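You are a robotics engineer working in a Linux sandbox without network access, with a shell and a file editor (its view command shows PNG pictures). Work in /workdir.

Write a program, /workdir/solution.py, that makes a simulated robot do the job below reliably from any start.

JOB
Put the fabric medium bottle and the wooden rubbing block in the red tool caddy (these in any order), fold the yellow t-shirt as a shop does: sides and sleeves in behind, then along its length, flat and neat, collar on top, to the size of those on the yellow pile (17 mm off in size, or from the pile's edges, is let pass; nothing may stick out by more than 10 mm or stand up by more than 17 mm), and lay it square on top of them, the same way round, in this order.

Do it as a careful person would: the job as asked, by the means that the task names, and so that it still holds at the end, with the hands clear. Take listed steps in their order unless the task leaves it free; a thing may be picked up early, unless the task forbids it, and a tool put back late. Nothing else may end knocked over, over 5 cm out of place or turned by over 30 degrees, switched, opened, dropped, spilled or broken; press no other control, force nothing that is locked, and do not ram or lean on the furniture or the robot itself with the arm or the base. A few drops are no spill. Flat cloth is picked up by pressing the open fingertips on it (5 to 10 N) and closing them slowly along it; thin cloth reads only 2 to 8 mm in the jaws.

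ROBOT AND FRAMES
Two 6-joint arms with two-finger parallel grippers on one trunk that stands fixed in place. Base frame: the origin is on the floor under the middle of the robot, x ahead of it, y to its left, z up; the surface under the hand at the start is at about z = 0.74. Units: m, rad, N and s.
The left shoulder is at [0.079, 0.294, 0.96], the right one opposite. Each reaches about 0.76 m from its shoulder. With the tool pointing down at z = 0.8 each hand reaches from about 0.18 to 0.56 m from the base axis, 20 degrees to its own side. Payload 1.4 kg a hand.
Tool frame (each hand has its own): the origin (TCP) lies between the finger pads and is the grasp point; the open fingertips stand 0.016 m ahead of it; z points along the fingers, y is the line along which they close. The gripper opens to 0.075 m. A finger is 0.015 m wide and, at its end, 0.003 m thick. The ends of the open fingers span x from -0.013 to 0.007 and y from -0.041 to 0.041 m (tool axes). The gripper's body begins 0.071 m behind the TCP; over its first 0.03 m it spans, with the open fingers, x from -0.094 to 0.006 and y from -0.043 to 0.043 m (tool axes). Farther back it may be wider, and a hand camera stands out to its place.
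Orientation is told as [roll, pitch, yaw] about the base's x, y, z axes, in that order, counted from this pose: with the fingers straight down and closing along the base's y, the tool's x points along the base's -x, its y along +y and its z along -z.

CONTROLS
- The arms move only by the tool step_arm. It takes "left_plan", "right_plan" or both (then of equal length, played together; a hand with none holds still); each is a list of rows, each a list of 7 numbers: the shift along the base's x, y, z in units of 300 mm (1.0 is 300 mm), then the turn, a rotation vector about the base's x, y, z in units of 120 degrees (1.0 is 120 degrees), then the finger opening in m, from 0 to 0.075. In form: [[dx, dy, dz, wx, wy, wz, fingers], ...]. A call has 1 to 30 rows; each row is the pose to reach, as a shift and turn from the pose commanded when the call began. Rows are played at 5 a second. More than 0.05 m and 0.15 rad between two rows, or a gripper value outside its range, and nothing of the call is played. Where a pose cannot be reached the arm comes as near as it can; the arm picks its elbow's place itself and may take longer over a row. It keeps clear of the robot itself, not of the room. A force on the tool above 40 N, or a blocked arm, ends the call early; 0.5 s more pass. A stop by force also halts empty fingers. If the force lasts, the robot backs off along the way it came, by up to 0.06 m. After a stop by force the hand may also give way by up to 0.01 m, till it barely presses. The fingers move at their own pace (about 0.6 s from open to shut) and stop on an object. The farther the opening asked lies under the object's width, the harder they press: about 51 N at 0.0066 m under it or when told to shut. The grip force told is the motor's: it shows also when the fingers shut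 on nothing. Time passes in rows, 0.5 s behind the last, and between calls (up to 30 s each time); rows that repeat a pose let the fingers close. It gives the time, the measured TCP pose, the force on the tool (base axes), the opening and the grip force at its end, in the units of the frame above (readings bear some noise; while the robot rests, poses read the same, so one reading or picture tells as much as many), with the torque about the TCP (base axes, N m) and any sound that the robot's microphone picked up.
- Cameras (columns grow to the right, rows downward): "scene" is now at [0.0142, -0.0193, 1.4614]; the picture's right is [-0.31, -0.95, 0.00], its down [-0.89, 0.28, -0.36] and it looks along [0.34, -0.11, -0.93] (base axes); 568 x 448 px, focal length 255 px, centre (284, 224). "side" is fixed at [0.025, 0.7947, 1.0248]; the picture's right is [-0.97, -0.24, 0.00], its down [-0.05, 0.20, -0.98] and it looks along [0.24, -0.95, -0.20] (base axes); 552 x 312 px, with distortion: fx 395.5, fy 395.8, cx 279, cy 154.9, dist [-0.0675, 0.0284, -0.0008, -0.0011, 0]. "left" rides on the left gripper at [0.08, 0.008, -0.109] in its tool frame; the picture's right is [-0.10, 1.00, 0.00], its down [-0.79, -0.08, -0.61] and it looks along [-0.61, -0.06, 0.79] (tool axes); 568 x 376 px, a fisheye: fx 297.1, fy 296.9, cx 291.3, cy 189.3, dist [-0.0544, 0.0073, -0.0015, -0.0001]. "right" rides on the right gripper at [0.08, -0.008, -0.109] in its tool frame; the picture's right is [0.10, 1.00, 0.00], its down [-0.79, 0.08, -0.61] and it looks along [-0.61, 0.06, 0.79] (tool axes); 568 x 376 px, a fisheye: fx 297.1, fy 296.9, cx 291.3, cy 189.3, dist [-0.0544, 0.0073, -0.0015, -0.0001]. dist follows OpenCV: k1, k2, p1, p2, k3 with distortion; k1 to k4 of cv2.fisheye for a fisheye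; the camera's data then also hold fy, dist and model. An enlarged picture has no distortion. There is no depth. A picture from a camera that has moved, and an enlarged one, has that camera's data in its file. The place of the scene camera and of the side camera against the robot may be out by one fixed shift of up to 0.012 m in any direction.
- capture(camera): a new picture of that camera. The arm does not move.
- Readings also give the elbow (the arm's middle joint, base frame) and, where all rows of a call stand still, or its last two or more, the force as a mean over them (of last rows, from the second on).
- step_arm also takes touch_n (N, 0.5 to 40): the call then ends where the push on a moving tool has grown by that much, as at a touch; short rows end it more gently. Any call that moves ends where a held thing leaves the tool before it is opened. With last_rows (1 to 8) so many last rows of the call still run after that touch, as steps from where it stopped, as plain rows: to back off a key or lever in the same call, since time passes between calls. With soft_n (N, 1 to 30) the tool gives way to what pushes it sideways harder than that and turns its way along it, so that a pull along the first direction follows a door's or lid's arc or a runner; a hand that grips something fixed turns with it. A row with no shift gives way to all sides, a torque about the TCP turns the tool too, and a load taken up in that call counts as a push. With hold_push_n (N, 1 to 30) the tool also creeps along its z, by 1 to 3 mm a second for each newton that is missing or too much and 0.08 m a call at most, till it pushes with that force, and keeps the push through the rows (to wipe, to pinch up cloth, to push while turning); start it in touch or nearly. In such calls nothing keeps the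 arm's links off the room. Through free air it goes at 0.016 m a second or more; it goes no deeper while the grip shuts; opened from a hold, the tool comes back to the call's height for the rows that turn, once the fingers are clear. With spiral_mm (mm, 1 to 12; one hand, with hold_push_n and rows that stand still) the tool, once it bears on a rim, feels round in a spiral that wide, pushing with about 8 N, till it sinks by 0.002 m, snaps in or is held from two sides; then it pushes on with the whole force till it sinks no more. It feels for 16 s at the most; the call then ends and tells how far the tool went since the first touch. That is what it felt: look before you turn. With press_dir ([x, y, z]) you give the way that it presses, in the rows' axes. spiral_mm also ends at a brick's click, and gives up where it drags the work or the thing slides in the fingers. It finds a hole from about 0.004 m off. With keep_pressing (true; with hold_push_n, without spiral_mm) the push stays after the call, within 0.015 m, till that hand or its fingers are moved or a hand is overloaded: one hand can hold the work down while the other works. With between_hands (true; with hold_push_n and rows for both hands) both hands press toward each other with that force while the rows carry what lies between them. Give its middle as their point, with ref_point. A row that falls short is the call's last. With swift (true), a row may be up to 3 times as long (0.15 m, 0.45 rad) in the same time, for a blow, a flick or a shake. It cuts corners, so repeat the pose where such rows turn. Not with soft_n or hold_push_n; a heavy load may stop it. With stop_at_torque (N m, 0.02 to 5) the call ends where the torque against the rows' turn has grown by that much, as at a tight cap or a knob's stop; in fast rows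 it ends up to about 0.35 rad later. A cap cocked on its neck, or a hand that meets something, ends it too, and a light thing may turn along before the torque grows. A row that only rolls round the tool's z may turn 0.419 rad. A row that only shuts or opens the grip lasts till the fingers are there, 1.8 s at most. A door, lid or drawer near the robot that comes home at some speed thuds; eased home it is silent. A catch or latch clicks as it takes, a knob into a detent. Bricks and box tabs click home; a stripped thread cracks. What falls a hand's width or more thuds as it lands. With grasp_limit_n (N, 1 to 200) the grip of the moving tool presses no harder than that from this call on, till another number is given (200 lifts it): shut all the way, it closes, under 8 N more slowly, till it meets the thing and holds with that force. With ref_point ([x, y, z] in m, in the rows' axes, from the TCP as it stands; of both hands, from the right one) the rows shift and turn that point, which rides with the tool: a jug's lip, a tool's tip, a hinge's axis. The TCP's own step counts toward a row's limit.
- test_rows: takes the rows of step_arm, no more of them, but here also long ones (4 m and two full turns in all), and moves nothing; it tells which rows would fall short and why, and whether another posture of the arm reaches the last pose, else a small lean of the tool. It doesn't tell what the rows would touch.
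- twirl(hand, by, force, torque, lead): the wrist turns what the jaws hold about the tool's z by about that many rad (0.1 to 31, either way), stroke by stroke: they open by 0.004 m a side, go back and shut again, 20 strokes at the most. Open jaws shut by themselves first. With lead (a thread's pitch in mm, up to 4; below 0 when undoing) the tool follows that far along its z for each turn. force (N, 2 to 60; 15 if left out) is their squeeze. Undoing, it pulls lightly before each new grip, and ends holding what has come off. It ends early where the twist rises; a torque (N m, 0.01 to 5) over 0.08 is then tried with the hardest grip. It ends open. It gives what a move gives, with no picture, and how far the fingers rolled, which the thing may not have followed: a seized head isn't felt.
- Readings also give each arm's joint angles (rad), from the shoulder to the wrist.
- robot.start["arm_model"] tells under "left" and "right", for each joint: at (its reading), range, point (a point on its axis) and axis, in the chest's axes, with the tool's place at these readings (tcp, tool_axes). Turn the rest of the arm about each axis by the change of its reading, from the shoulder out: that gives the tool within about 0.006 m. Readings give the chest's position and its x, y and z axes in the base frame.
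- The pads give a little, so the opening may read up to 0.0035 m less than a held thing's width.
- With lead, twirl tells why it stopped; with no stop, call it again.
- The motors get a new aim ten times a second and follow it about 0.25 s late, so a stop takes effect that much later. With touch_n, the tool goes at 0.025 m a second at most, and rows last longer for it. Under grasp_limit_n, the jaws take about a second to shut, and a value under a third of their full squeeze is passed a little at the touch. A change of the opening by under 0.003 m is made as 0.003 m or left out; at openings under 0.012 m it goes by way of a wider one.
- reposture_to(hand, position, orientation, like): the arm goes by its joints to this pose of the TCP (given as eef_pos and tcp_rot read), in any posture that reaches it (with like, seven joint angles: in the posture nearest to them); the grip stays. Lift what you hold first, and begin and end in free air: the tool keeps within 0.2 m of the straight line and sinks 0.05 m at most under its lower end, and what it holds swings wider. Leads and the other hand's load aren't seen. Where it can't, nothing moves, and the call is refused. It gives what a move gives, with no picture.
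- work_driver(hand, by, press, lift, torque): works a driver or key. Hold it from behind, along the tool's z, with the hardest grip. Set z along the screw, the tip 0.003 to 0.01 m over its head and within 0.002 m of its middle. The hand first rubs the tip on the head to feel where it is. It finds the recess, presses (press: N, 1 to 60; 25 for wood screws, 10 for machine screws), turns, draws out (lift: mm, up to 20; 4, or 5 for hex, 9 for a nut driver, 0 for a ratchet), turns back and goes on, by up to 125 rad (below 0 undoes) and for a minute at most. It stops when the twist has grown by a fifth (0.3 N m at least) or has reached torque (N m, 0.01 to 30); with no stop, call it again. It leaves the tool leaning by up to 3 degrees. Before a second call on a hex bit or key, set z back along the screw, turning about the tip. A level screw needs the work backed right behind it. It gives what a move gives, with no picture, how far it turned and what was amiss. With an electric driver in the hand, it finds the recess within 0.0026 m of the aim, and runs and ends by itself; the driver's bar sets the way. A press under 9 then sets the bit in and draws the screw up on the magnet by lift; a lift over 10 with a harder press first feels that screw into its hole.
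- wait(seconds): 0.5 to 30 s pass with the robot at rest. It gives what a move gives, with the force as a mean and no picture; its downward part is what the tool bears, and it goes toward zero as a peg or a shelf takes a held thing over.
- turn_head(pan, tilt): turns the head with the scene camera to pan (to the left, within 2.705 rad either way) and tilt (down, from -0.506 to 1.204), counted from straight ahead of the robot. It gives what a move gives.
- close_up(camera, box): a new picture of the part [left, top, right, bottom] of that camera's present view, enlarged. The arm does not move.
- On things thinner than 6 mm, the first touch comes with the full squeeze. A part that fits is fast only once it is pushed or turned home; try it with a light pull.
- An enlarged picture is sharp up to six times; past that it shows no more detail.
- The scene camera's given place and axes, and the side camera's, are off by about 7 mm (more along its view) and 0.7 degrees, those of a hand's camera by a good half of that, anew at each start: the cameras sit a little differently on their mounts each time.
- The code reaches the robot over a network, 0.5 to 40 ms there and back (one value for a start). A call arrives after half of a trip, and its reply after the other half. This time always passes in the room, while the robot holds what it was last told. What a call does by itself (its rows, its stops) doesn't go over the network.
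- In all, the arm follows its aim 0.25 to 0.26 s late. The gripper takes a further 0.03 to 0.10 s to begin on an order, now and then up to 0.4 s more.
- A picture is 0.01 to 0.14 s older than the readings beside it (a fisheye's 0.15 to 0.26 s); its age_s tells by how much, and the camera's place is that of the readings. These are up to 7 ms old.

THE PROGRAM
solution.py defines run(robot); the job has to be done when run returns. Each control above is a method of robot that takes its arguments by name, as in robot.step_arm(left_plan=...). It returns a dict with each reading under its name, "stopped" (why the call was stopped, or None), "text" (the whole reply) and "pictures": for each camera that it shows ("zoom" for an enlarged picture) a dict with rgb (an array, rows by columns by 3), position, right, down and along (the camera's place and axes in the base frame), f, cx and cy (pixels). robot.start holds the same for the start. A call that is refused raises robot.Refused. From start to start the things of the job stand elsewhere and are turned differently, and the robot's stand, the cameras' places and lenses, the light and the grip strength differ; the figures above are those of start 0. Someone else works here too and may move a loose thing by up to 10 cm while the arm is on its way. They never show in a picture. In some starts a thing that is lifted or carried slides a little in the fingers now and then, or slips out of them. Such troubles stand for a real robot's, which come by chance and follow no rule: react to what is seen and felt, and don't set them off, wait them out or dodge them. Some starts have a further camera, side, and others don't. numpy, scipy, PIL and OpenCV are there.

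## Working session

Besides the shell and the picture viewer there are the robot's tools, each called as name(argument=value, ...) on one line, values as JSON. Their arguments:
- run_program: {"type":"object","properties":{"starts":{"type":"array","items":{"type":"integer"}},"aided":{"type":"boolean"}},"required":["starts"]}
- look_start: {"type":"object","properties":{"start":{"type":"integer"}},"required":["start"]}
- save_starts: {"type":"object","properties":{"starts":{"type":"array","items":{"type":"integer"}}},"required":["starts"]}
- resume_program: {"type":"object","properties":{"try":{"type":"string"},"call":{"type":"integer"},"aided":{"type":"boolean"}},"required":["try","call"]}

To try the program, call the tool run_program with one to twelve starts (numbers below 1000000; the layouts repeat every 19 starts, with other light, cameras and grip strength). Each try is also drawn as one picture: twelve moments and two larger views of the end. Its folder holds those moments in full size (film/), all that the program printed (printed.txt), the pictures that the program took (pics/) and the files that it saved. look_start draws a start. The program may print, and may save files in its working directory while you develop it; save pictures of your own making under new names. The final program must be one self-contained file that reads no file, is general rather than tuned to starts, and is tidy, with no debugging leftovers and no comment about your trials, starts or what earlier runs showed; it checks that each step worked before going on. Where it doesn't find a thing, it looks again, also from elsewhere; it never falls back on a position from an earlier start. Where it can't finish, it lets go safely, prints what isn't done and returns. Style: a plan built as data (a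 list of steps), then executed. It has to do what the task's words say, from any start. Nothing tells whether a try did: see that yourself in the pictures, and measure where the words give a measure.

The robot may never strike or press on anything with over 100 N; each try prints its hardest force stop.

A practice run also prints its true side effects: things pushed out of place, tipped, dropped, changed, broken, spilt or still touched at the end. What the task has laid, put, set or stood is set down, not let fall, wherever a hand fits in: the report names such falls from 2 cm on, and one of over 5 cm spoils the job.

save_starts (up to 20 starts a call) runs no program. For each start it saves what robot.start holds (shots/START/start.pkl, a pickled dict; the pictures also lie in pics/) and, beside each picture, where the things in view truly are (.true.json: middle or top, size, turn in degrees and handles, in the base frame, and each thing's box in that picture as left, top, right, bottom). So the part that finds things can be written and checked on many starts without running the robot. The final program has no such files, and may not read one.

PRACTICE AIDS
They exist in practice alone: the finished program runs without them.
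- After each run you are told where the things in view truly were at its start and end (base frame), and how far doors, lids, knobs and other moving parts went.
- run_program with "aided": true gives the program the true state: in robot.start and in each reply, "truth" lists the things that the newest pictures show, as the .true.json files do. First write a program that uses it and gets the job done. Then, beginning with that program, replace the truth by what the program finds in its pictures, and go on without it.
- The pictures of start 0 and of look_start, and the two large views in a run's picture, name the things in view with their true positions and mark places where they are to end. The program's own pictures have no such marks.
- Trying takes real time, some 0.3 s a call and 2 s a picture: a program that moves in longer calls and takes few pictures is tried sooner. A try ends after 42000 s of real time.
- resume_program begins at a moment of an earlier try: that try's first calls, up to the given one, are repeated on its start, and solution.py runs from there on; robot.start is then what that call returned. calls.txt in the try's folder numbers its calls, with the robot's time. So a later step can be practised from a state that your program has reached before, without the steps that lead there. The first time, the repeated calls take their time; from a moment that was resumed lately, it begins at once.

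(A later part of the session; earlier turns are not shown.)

```bash
cd /workdir && wc -l src/*.py && cat dev/build.sh && cat solution.py
```

```text
   86 src/a_head.py
  143 src/b_view.py
   91 src/c_find.py
  193 src/d_arms.py
  197 src/e_job.py
  297 src/f_fold.py
   24 src/g_run.py
 1031 total
#!/bin/sh
cd /workdir && cat src/[a-z]_*.py > main.py && python3 -c "import main"
import sys; sys.path.insert(0,'/workdir/dev')
from harness import *
def run(robot):
    job=drive(robot,steps=[0,1,2])
    for n in ('fabric medium bottle','wooden rubbing block','red tool caddy'): log(job.robot.T.get(n))
```

```bash
cd /workdir && cat src/a_head.py src/b_view.py src/c_find.py
```

```text
"""Put the bottle and the block in the caddy, fold the t-shirt and lay it on the pile.

The shirt lies face up, so each fold is made by pinching its line at both ends, lifting it until
the part to be hidden hangs free, and laying the line down over that part. The last fold needs
both hands over the pile, so the pile is drawn in for it and slid back to its place afterwards.

Points are in the base frame, in metres; angles are in degrees.
"""
import copy
from dataclasses import dataclass, replace

import cv2
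import numpy as np
from scipy import ndimage
from scipy.spatial import cKDTree
from scipy.spatial.transform import Rotation

HANDS = ("left", "right")
UP = np.array([0.0, 0.0, 1.0])

TABLE_Z = 0.74
CLOTH_Z = 0.743
PILE_Z = 0.78
TABLE_AREA = (0.15, 0.90, -0.85, 0.45)


class Trouble(Exception):
    """A step did not work and cannot be put right."""


# ---------------------------------------------------------------- geometry

def unit(angle):
    return np.array([np.cos(np.radians(angle)), np.sin(np.radians(angle))])


def heading(vector):
    return float(np.degrees(np.arctan2(vector[1], vector[0])))


def raised(points, z):
    """Plane points at height z."""
    points = np.asarray(points, float)[..., :2]
    return np.concatenate([points, np.full(points.shape[:-1] + (1,), z)], -1)


def box_round(points, margin):
    """(least x, greatest x, least y, greatest y) round some points."""
    points = np.atleast_2d(points)[:, :2]
    low, high = points.min(0) - margin, points.max(0) + margin
    return low[0], high[0], low[1], high[1]


def trace(corners, step=0.002):
    """Closely spaced points along a closed polygon."""
    sides = zip(corners, np.roll(corners, -1, 0))
    return np.vstack([np.linspace(a, b, 1 + int(np.linalg.norm(b - a) / step), endpoint=False) for a, b in sides])


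@dataclass(frozen=True)
class Frame:
    """A place on the table with a direction: u runs along it, v to the left of it."""
    origin: np.ndarray
    angle: float

    @property
    def axes(self):
        return np.array([unit(self.angle), unit(self.angle + 90)])

    def at(self, uv):
        return self.origin + np.asarray(uv, float) @ self.axes

    def local(self, points):
        return (np.asarray(points, float)[..., :2] - self.origin) @ self.axes.T

    def shifted(self, uv):
        return Frame(self.at(uv), self.angle)


def rectangle(points):
    """The least rectangle round some points: its frame (u along the longer side), length and width."""
    centre, size, angle = cv2.minAreaRect((points * 1000).astype(np.float32))
    if size[0] < size[1]:
        size, angle = size[::-1], angle + 90
    return Frame(np.array(centre) / 1000, (angle + 90) % 180 - 90), size[0] / 1000, size[1] / 1000


# ---------------------------------------------------------------- pictures

# Each colour is a test on log(red / green) and log(green / blue), balanced on the green table top.
TABLE_COLOUR = (-0.28, 0.28)
COLOURS = {
    "table": lambda red, yellow: (red < -0.11) & (yellow > 0.08) & (yellow < 0.55),
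    "cool": lambda red, yellow: (red < -0.08) & (yellow < 0.55),
    "cloth": lambda red, yellow: (red > -0.1) & (yellow > 0.54) & (yellow - red > 0.42),
    "orange": lambda red, yellow: (red > 0.3) & (yellow > 0.45),
    "print": lambda red, yellow: (red < 0.12) & (yellow < 0.28),
    "caddy": lambda red, yellow: (red > 0.55) & (yellow > -0.05) & (yellow < 0.55),
    "cap": lambda red, yellow: (red > 0.22) & (yellow < -0.04),
    "wood": lambda red, yellow: (red > 0.04) & (red < 0.55) & (yellow > 0.24) & (yellow < 0.66) & (abs(yellow - red - 0.26) < 0.26),
}


class View:
    """A picture with its camera."""

    def __init__(self, picture):
        self.position = np.array(picture["position"], float)
        self.axes = np.array([picture[name] for name in ("right", "down", "along")], float)
        self.focal = np.array([picture["f"], picture.get("fy", picture["f"])], float)
        self.centre = np.array([picture["cx"], picture["cy"]], float)
        self.fisheye = picture["dist"] if picture.get("model") == "fisheye" else None
        logs = np.log(cv2.GaussianBlur(np.asarray(picture["rgb"], np.float32), (0, 0), 0.9) + 4)
        self.light = logs.mean(2)
        self.redness = logs[..., 0] - logs[..., 1]
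        self.yellowness = logs[..., 1] - logs[..., 2]
        table = self.colour("table")
        if table.mean() > 0.02:
            self.redness += TABLE_COLOUR[0] - np.median(self.redness[table])
            self.yellowness += TABLE_COLOUR[1] - np.median(self.yellowness[table])

    def moved(self, motion, about):
        """The same picture, its camera shifted by motion[:3] and turned about a point by motion[3:]."""
        turn = Rotation.from_rotvec(motion[3:]).as_matrix()
        view = copy.copy(self)
        view.position = about + turn @ (self.position - about) + motion[:3]
        view.axes = self.axes @ turn.T
        return view

    def _lens(self, angle):
        return angle * (1 + sum(k * angle ** (2 * i + 2) for i, k in enumerate(self.fisheye)))

    def project(self, points):
        seen = (np.asarray(points, float) - self.position) @ self.axes.T
        if self.fisheye is None:
            return self.centre + self.focal * seen[..., :2] / np.maximum(seen[..., 2:], 1e-4)
        radius = np.linalg.norm(seen[..., :2], axis=-1, keepdims=True) + 1e-12
        angle = np.minimum(np.arctan2(radius, seen[..., 2:]), 1.6)
        return self.centre + self.focal * seen[..., :2] / radius * self._lens(angle)

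    def ground(self, pixels, z):
        """Where the rays of some pixels meet the level z."""
        rays = (pixels - self.centre) / self.focal
        if self.fisheye is None:
            rays = raised(rays, 1.0)
        else:
            radius = np.linalg.norm(rays, axis=-1, keepdims=True) + 1e-12
            angles = np.linspace(0, 1.6, 400)
            angle = np.interp(radius, self._lens(angles), angles)
            rays = np.concatenate([rays / radius * np.sin(angle), np.cos(angle)], -1)
        rays = rays @ self.axes
        return self.position[:2] + rays[..., :2] * (z - self.position[2]) / np.minimum(rays[..., 2:], -1e-3)

    def colour(self, name):
        """The pixels of one of the COLOURS."""
        return COLOURS[name](self.redness, self.yellowness) & (self.light > np.log(24))

    def patches(self, mask, box, heights, least_area, cell=0.001):
        """Connected sets of plane points that show on the mask at all the heights, the largest first."""
        grid = np.stack(np.meshgrid(np.arange(box[0], box[1], cell), np.arange(box[2], box[3], cell),
                                    indexing="ij"), -1)
        mask = mask.astype(np.float32)
        hit = np.ones(grid.shape[:2], bool)
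        for z in heights:
            pixels = (self.project(raised(grid, z)) - 0.5).astype(np.float32)
            hit &= cv2.remap(mask, pixels[..., 0], pixels[..., 1], cv2.INTER_LINEAR) > 0.5
        hit = ndimage.binary_opening(ndimage.binary_fill_holes(hit), iterations=2)
        labels, _ = ndimage.label(hit)
        areas = np.bincount(labels.ravel())[1:] * cell ** 2
        return [grid[labels == k + 1] for k in np.argsort(-areas) if areas[k] >= least_area]

    def cloth_edges(self):
        """Sub-pixel points where the yellow cloth meets the green table or the blue print."""
        yellow = ndimage.binary_erosion(self.colour("cloth") & (self.light > np.log(45)), iterations=2)
        if not yellow.any():
            return np.zeros((0, 2))
        warmth = self.redness + self.yellowness
        level = warmth - np.median(warmth[yellow]) + 0.5
        cool = ndimage.binary_erosion(self.colour("cool"))
        near = ndimage.maximum_filter(yellow, 13) & ndimage.maximum_filter(cool, 13)
        here, found = level[:-1, :-1], []
        for step, there in (((1, 0), level[:-1, 1:]), ((0, 1), level[1:, :-1])):
            rows, columns = np.nonzero((here * there < 0) & near[:-1, :-1])
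            part = here[rows, columns] / (here[rows, columns] - there[rows, columns])
            found.append(np.stack([columns, rows], -1) + 0.5 + np.outer(part, step))
        return np.concatenate(found)


def register(view, outline, about, spread):
    """The motion of a camera that lays an outline (points in space) on the cloth edges that it shows.

    spread says how far the camera may be off, for each of the six parts of the motion. Also
    returns the number of edge pixels that then lie on the outline.
    """
    edges = view.cloth_edges()
    level = outline[:, 2].mean()
    gaps, _ = cKDTree(outline[:, :2]).query(view.ground(edges, level))
    edges = edges[gaps < 0.05][::2]
    motion = np.zeros(6)
    if len(edges) < 20:
        return motion, 0
    _, neighbours = cKDTree(outline).query(outline, 7)
    runs = outline[neighbours] - outline[neighbours].mean(1, keepdims=True)
    tangents = 0.001 * np.linalg.eigh(runs.transpose(0, 2, 1) @ runs)[1][..., -1]
    prior = 1 / np.square(spread)
    for slack in (20, 14, 10, 7, 5, 3.5, 2.5, 2, 2):
        now = view.moved(motion, about)
        pixels = now.project(outline)
        gaps, nearest = cKDTree(pixels).query(edges)
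        points, pixels = outline[nearest], pixels[nearest]
        along = now.project(points + tangents[nearest]) - pixels
        normals = along[:, ::-1] * [1, -1] / (np.linalg.norm(along, axis=1, keepdims=True) + 1e-9)
        misses = ((edges - pixels) * normals).sum(1)
        slopes = np.stack([((view.moved(motion + nudge, about).project(points) - pixels) * normals).sum(1) / 1e-4
                           for nudge in np.eye(6) * 1e-4], 1)
        noise = np.hypot(3.0, 0.008 * slopes[:, 2])
        weights = (noise * (1 + (np.maximum(abs(misses), gaps - 4) / slack) ** 2)) ** -2
        motion += np.linalg.solve(slopes.T @ (slopes * weights[:, None]) + np.diag(prior),
                                  slopes.T @ (weights * misses) - prior * motion)
    return motion, 2 * int(((abs(misses) < 2.5) & (gaps < 6)).sum())


def chart(view, box, z):
    """The cloth edges that a view shows inside a box, as points at height z."""
    points = view.ground(view.cloth_edges(), z)
    inside = (points > box[::2]).all(1) & (points < box[1::2]).all(1)
    _, firsts = np.unique(np.round(points[inside] / 0.0015), axis=0, return_index=True)
    return raised(points[inside][firsts], z)


# ---------------------------------------------------------------- finding things

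# The left half of the flat shirt: u from the hem to the collar, v from the middle line.
HALF_SHIRT = np.array([(0, 0.1665), (0.2605, 0.1665), (0.2463, 0.2037), (0.336, 0.26), (0.345, 0.255),
                       (0.398, 0.1645), (0.4263, 0.0943), (0.4364, 0.0683), (0.4496, 0.0544),
                       (0.438, 0.035), (0.434, 0)])
SHIRT_OUTLINE = trace(np.vstack([HALF_SHIRT * [1, -1], HALF_SHIRT[-2::-1]]))
SHIRT_MIDDLE = np.array([0.227, 0.0])
FOLDED_LENGTH, FOLDED_WIDTH = 0.227, 0.184
PRINT_ON_PILE = np.array([-0.057, 0.016])
CADDY_LENGTH, CADDY_WIDTH, CADDY_HEIGHT = 0.19, 0.13, 0.04


def cloth_patches(view, box, heights, least_area, cell=0.001):
    cloth = view.colour("cloth") | view.colour("orange")
    if not cloth.any():
        return []
    lit = view.light > np.percentile(view.light[cloth], 75) - 1.0
    return view.patches(ndimage.binary_closing(cloth & lit, iterations=2), box, heights, least_area, cell)


def guess_shirt(view):
    """A rough frame for the flat shirt: the origin in the middle of the hem, u toward the collar."""
    patches = cloth_patches(view, TABLE_AREA, [CLOTH_Z], 0.12, cell=0.003)
    if not patches:
        return None
    edges = cKDTree(chart(view, box_round(patches[0], 0.02), CLOTH_Z)[:, :2])
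    frames = [Frame(patches[0].mean(0), angle).shifted(-SHIRT_MIDDLE) for angle in range(-180, 180, 4)]
    return min(frames, key=lambda frame: np.minimum(edges.query(frame.at(SHIRT_OUTLINE[::4]))[0], 0.03).mean())


def fit_shirt(view, guess, outline=SHIRT_OUTLINE, tilt=1e-4):
    """The frame of the flat shirt, and the error in the camera's height and tilt that its shape shows."""
    spread = [0.03, 0.03, tilt, tilt, tilt, 0.1]
    motion, matched = register(view, raised(guess.at(outline), CLOTH_Z), view.position, spread)
    if matched < 200:
        return None
    turn, foot = -np.degrees(motion[5]), view.position[:2]
    frame = Frame(Frame(foot, turn).at(guess.origin - foot - motion[:2]), guess.angle + turn)
    return frame, motion * [0, 0, 1, 1, 1, 0]


def find_print(view, box, z):
    """The frame of the blue oval on a shirt's chest: u toward the collar, the oval's long axis along v."""
    cloths = cloth_patches(view, box, [z], 0.02)
    if not cloths:
        return None
    body, length, width = rectangle(cloths[0])
    for oval in view.patches(ndimage.binary_closing(view.colour("print"), iterations=2), box, [z], 0.004):
        spreads, axes = np.linalg.eigh(np.cov(oval.T))
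        if (abs(body.local(oval.mean(0))) < [length / 2, width / 2]).all() and 4 * np.sqrt(spreads[1]) < 0.15:
            return Frame(oval.mean(0), (heading(axes[:, 0]) + 90) % 180 - 90)
    return None


def find_pile(view, box):
    """The frame of the top shirt of the pile: the origin in its middle, u toward the collar."""
    oval = find_print(view, box, PILE_Z)
    return oval and oval.shifted(-PRINT_ON_PILE)


def find_caddy(view, box):
    for patch in view.patches(ndimage.binary_closing(view.colour("caddy"), iterations=3), box,
                              [TABLE_Z + CADDY_HEIGHT - 0.004], 0.008, cell=0.002):
        frame, length, width = rectangle(patch)
        if abs(length - CADDY_LENGTH) < 0.04 and abs(width - CADDY_WIDTH) < 0.04:
            return frame
    return None


def find_bottle(view, box):
    """The frame of the standing bottle, found by its cap, the brightest pink patch."""
    def brightness(patch):
        columns, rows = view.project(raised(patch, TABLE_Z + 0.1)).astype(int).T
        return view.light.take(np.ravel_multi_index((rows, columns), view.light.shape, mode="clip")).mean()

    caps = [patch for patch in view.patches(view.colour("cap"), box, [TABLE_Z + 0.094, TABLE_Z + 0.1], 0.00015)
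            if rectangle(patch)[1] < 0.04]
    return Frame(max(caps, key=brightness).mean(0), 0.0) if caps else None


def find_block(view, box):
    """The frame of the block, u along its length."""
    wood = ndimage.binary_closing(view.colour("wood"), iterations=2)
    for patch in view.patches(wood, box, [TABLE_Z + 0.024, TABLE_Z + 0.034], 0.0015):
        frame, length, width = rectangle(patch)
        if 0.05 < length < 0.09 and 0.028 < width < 0.058:
            return frame
    return None
```

```bash
cd /workdir && cat src/d_arms.py dev/harness.py
```

```text
# ---------------------------------------------------------------- arms

SHOULDERS = {"left": np.array([0.06, 0.3, 0.96]), "right": np.array([0.06, -0.3, 0.96])}
JOINT_LOWS = np.array([-1.536, 0.035, -1.536, 0.035, -2.059])
JOINT_HIGHS = np.array([2.059, 3.054, 1.536, 3.107, 2.059])
FINGERS_DOWN = np.diag([-1.0, 1.0, -1.0])
TCP_TO_TIP = np.array([-0.003, 0.0, 0.016])
WRIST = np.array([-0.041, 0.0, -0.1823])
# What sticks out of a hand, in tool axes from the fingertips, and the room each part needs:
# the camera, the racks, the corners of the body and the wrist.
HAND_PARTS = np.array([(0.083, 0, -0.125), (-0.04, 0.08, -0.10), (-0.04, -0.08, -0.10),
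                       (-0.091, 0.043, -0.087), (-0.091, -0.043, -0.087), WRIST])
PART_ROOM = np.array([0.035, 0.02, 0.02, 0.01, 0.01, 0.05])
# Boxes as (least corner, greatest corner).
FIXED_OBSTACLES = {"table": ((-1, -2, 0), (2, 2, TABLE_Z + 0.01)), "platform": ((-1, -0.46, 0), (0.15, 0.46, 0.893))}
ROW_SHIFT, ROW_TURN = 0.045, 0.14


def lean_changes(most_roll):
    """Changes of (yaw, pitch, roll), the least disturbing first."""
    changes = np.stack(np.meshgrid(np.arange(-12, 13, 6), np.arange(-60, 61, 2),
                                   np.arange(-most_roll, most_roll + 1, 3)), -1).reshape(-1, 3)
    return changes[np.argsort(np.square(changes * [2.5, 1, 1]).sum(1), kind="stable")]


ANY_CHANGES, LEVEL_CHANGES = lean_changes(63), lean_changes(3)


def attitude(lean):
    """Tool axes for (yaw, pitch, roll). Pitch swings the fingertips ahead, roll swings them to the left."""
    yaw, pitch, roll = np.moveaxis(np.asarray(lean, float), -1, 0)
    return Rotation.from_euler("ZXY", np.stack([yaw, roll, -pitch], -1), degrees=True).as_matrix() @ FINGERS_DOWN


@dataclass(frozen=True)
class Pose:
    """Where the fingertips are, how the hand leans and how far it is open."""
    tip: np.ndarray
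    lean: np.ndarray
    opening: float

    @property
    def tcp(self):
        return self.tip - attitude(self.lean) @ TCP_TO_TIP

    def shifted(self, shift):
        return replace(self, tip=self.tip + shift)

    def opened(self, opening):
        return replace(self, opening=opening)

    def towards(self, other, part):
        return Pose(self.tip + part * (other.tip - self.tip),
                    np.add(self.lean, part * np.subtract(other.lean, self.lean)), other.opening)

    def turn_to(self, other):
        return Rotation.from_matrix(attitude(other.lean) @ attitude(self.lean).T).as_rotvec()


PARKED = {"left": Pose(np.array([0.38, 0.42, 1.12]), (15, 60, 0), 0.045),
          "right": Pose(np.array([0.42, -0.42, 1.28]), (-15, 80, 0), 0.045)}


def reaches(hand, tip, axes):
    """For each set of tool axes, whether the arm can hold its fingertips at tip with them."""
    upper, fore, crank = 0.264, np.hypot(0.245, 0.06), np.arctan2(0.06, 0.245)
    wrist = tip + axes @ WRIST - SHOULDERS[hand]
    azimuth = np.arctan2(wrist[:, 1], wrist[:, 0])
    turned = Rotation.from_euler("z", -azimuth[:, None]).as_matrix() @ axes @ FINGERS_DOWN
    pitch = np.arctan2(turned[:, 0, 2], turned[:, 2, 2])
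    out = np.hypot(wrist[:, 0], wrist[:, 1]) - 0.02 + 0.074 * np.sin(pitch)
    up = wrist[:, 2] + 0.074 * np.cos(pitch)
    stretch = np.hypot(out, up)
    bend = np.arccos(np.clip((stretch ** 2 - upper ** 2 - fore ** 2) / (2 * upper * fore), -1, 1))
    shoulder = np.arctan2(out, up) - np.arctan2(fore * np.sin(bend), upper + fore * np.cos(bend))
    joints = np.stack([shoulder, bend + crank, pitch + np.pi - shoulder - bend - crank,
                       np.arccos(np.clip(turned[:, 1, 2], -1, 1)), np.arctan2(turned[:, 1, 0], turned[:, 1, 1])], 1)
    return (stretch < upper + fore - 0.008) & ((joints > JOINT_LOWS + 0.05) & (joints < JOINT_HIGHS - 0.05)).all(1)


def clears_right_arm(tip, axes, right):
    """Whether the left wrist keeps off the right elbow when the right arm reaches past it."""
    arm = (right.tip + attitude(right.lean) @ WRIST - SHOULDERS["right"])[:2]
    along, aside = Frame(SHOULDERS["right"][:2], heading(arm)).local(tip + axes @ WRIST).T
    return (along > np.linalg.norm(arm) - 0.1) | (aside > 0.135 + 0.35 * (tip[2] - CLOTH_Z))


class Arms:
    """Moves the hands. Poses are as the scene camera sees them; `offset` is that less what a hand reads."""

    def __init__(self, robot):
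        self.robot = robot
        self.reading = robot.start
        self.obstacles = dict(FIXED_OBSTACLES)
        self.offset = {hand: np.zeros(3) for hand in HANDS}
        self.aim = {hand: self.measured(hand) for hand in HANDS}

    def width(self, hand):
        return self.reading[hand + "_width"]

    def measured(self, hand):
        turn = Rotation.from_euler("xyz", self.reading[hand + "_tcp_rot"])
        yaw, roll, pitch = turn.as_euler("ZXY", degrees=True)
        tip = self.reading[hand + "_eef_pos"] + turn.apply(FINGERS_DOWN @ TCP_TO_TIP) + self.offset[hand]
        return Pose(tip, np.array([yaw, -pitch, roll]), min(self.width(hand), 0.075))

    def set_offset(self, hand, offset):
        self.aim[hand] = self.aim[hand].shifted(offset - self.offset[hand])
        self.offset[hand] = offset

    def allows(self, hand, tip, leans, right=None):
        """For each lean, whether the hand can be at tip with it, clear of everything."""
        axes = attitude(np.atleast_2d(leans))
        free = reaches(hand, tip - self.offset[hand], axes)
        parts = tip + HAND_PARTS @ axes.transpose(0, 2, 1)
        for low, high in self.obstacles.values():
            free &= (np.linalg.norm(parts - np.clip(parts, low, high), axis=2) > PART_ROOM).all(1)
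        if hand == "left" and right is not None:
            free &= clears_right_arm(tip, axes, right)
        return free

    def posture(self, hand, pose, right=None, level=False):
        """The pose, leaning as little otherwise as the arm needs; None if no lean will do."""
        for changes in np.split(LEVEL_CHANGES if level else ANY_CHANGES, [1, 300, 1500, 5000]):
            if len(changes):
                free = self.allows(hand, pose.tip, pose.lean + changes, right)
                if free.any():
                    return replace(pose, lean=pose.lean + changes[free.argmax()])
        return None

    def move(self, ways, pace=ROW_SHIFT):
        """Takes each hand through its list of poses. Returns whether they got through."""
        rows, at = [], self.aim
        for leg in zip(*ways.values()):
            ends = dict(zip(ways, leg))
            for row in self._spaced(at, ends, pace):
                for hand in sorted(row, reverse=True):
                    row[hand] = self.posture(hand, row[hand], row.get("right", self.aim["right"])) or row[hand]
                rows.append(row)
            at = ends
        return self.play(rows)

    def play(self, rows, pace=ROW_SHIFT, **options):
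        """Plays rows ({hand: pose}) as they are. Returns whether they ran to their end."""
        rows = [row for at, ends in zip([self.aim] + rows, rows) for row in self._spaced(at, ends, pace)]
        for part in np.array_split(np.array(rows), -(-len(rows) // 30)):
            plans = {hand + "_plan": [[*(row[hand].tcp - self.aim[hand].tcp) / 0.3,
                                       *self.aim[hand].turn_to(row[hand]) / np.radians(120), row[hand].opening]
                                      for row in part] for hand in part[0]}
            self.reading = self.robot.step_arm(**plans, **options)
            ended = self.reading["stopped"] is None and "out of reach" not in self.reading["text"]
            for hand, pose in part[-1].items():
                self.aim[hand] = pose if ended else self._stopped_aim(hand, pose)
                if "hold_push_n" in options:
                    sink = self.measured(hand).tip[2] - 0.006 - self.aim[hand].tip[2]
                    self.aim[hand] = self.aim[hand].shifted(sink * UP)
            if not ended:
                return False
        return True

    def _stopped_aim(self, hand, goal):
        here = self.measured(hand)
        if "row's line" not in self.reading["text"]:
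            return here.opened(goal.opening)
        way = goal.tip - self.aim[hand].tip
        return self.aim[hand].towards(goal, (here.tip - self.aim[hand].tip) @ way / max(way @ way, 1e-12))

    @staticmethod
    def _spaced(at, ends, pace):
        need = max(max(np.linalg.norm(end.tip - at[hand].tip) / pace,
                       np.linalg.norm(np.radians(np.subtract(end.lean, at[hand].lean))) / ROW_TURN)
                   for hand, end in ends.items())
        count = max(1, int(np.ceil(need - 1e-6)))
        return [{hand: at[hand].towards(end, k / count) for hand, end in ends.items()} for k in range(1, count + 1)]

    def settle(self, goals, keep=np.eye(3)):
        """Takes up the lag of the soft joints. `keep` projects out directions that must not be forced."""
        for _ in range(2):
            misses = {hand: keep @ (goal.tip - self.measured(hand).tip) for hand, goal in goals.items()}
            if max(map(np.linalg.norm, misses.values())) < 0.003:
                return
            self.play([{hand: self.aim[hand].shifted(np.clip(miss, -0.012, 0.012)) for hand, miss in misses.items()}])

    def grip(self, hands, opening, **options):
        return self.play([{hand: self.aim[hand].opened(opening) for hand in hands}], **options)

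    def press(self, hands, force):
        return self.play([{hand: self.aim[hand] for hand in hands}] * 6, hold_push_n=force, press_dir=[0, 0, -1])

    def park(self, hands=HANDS, rise=0.05):
        self.move({hand: [self.aim[hand].shifted(rise * UP), PARKED[hand]] for hand in hands})

"""dev wrapper: logs every call, pickles the job after each step, can resume."""
import sys,os,re,time,pickle,builtins,traceback,shutil,inspect
import numpy as np
sys.path.insert(0,'/workdir')
shutil.copy('/workdir/main.py','main_used.py')
import main as M
np.set_printoptions(precision=4,suppress=True,linewidth=200)
LOG=open('log.txt','a',buffering=1)
def log(*a): builtins.print(*a,file=LOG)
M.print=log
START=int(re.findall(r'start(\d+)',os.getcwd())[0])
class Spy:
    def __init__(s,robot): s.r=robot; s.Refused=robot.Refused; s.start=robot.start; s.n=0; s.t0=time.time(); s.job=None; s.T={}; s.pend=None; s.note(robot.start)
    def note(s,r):
        for t in r.get('truth') or []:
            n=t['name']
            if 'folded' in n: n='pile' if t['centre'][2]>0.76 else 'pile0'
            s.T[n]=t
    def flush(s):
        if s.pend:
            tag,hs,r=s.pend; s.pend=None; a=s.job.arms
            for h in hs:
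                m=a.measured(h)
                log(f"{tag} {h[0].upper()} p={m.tip} e={np.round((m.tip-a.aim[h].tip)*1000).astype(int)} lean={np.round(m.lean).astype(int)} F={r[h+'_wrist_force']} w={r[h+'_width']} g={r[h+'_gripper_force']}")
            extra=[t for t in r['text'].split('\n') if not t.startswith(('clock','left_','right_','chest','head')) and 'joints allow' not in t]
            if extra or r['stopped']: log('    !',r['stopped'],extra)
    def __getattr__(s,name):
        f=getattr(s.r,name)
        def g(**kw):
            s.flush()
            r=f(**kw); s.n+=1; s.note(r)
            st=[x.function for x in inspect.stack(0) if x.filename.endswith('main.py') and x.function not in('play','<genexpr>','<dictcomp>')]
            tag=f"#{s.n} t={r.get('clock')} rt={time.time()-s.t0:.0f} {'<'.join(st[:2])}"
            if name=='step_arm':
                hs=[h for h in M.HANDS if h+'_plan' in kw]; s.pend=(tag+f" n={len(kw[hs[0]+'_plan'])}",hs,r)
            else: log(tag,name,kw)
            return r
        return g
def wrap(name):
    f=getattr(M,name)
    def g(*a,**k):
        r=f(*a,**k)
        d=r
        if name=='measure_strip': d=r[:2]
        log('   >',name,d); return r
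    setattr(M,name,g)
for n in 'register find_pile find_print find_caddy side_line ends_of measure_strip look_for hover_over'.split():
    if hasattr(M,n): wrap(n)
def truth(spy,tag=''):
    for k in('yellow t-shirt','pile','pile0'):
        if k in spy.T: log('TRUTH',tag,k,{a:b for a,b in spy.T[k].items() if a not in('name','box','size','foot_top_z')})
def drive(robot,steps=None,resume=None,after=None):
    spy=Spy(robot); job=M.Job(spy); spy.job=job
    if resume:
        d=pickle.load(open(resume,'rb')); spy.n=d.pop('n'); job.__dict__.update(d); job.robot=spy; job.arms.robot=spy
    for k,(name,action,*args) in enumerate(M.PLAN):
        if steps is not None and k not in steps: continue
        log('=====',k,name)
        try: action(job,*args)
        except Exception as e:
            spy.flush(); log('FAILED',traceback.format_exc()); print('FAILED at',k,repr(e))
            try:
                job.arms.grip(M.HANDS,0.03); job.arms.park(); job.look((0.17,0.75,-0.5,0.2)); truth(spy)
            except Exception: log(traceback.format_exc())
            return job
        spy.flush(); log('offsets',job.arms.offset); truth(spy,'(last seen)')
        job.robot=job.arms.robot=None
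        pickle.dump(dict(job.__dict__,n=spy.n),open(f'state{k}.pkl','wb')); job.robot=job.arms.robot=spy
        log('saved',k,'at call',spy.n)
        if after: after(k,job,spy)
    return job
```

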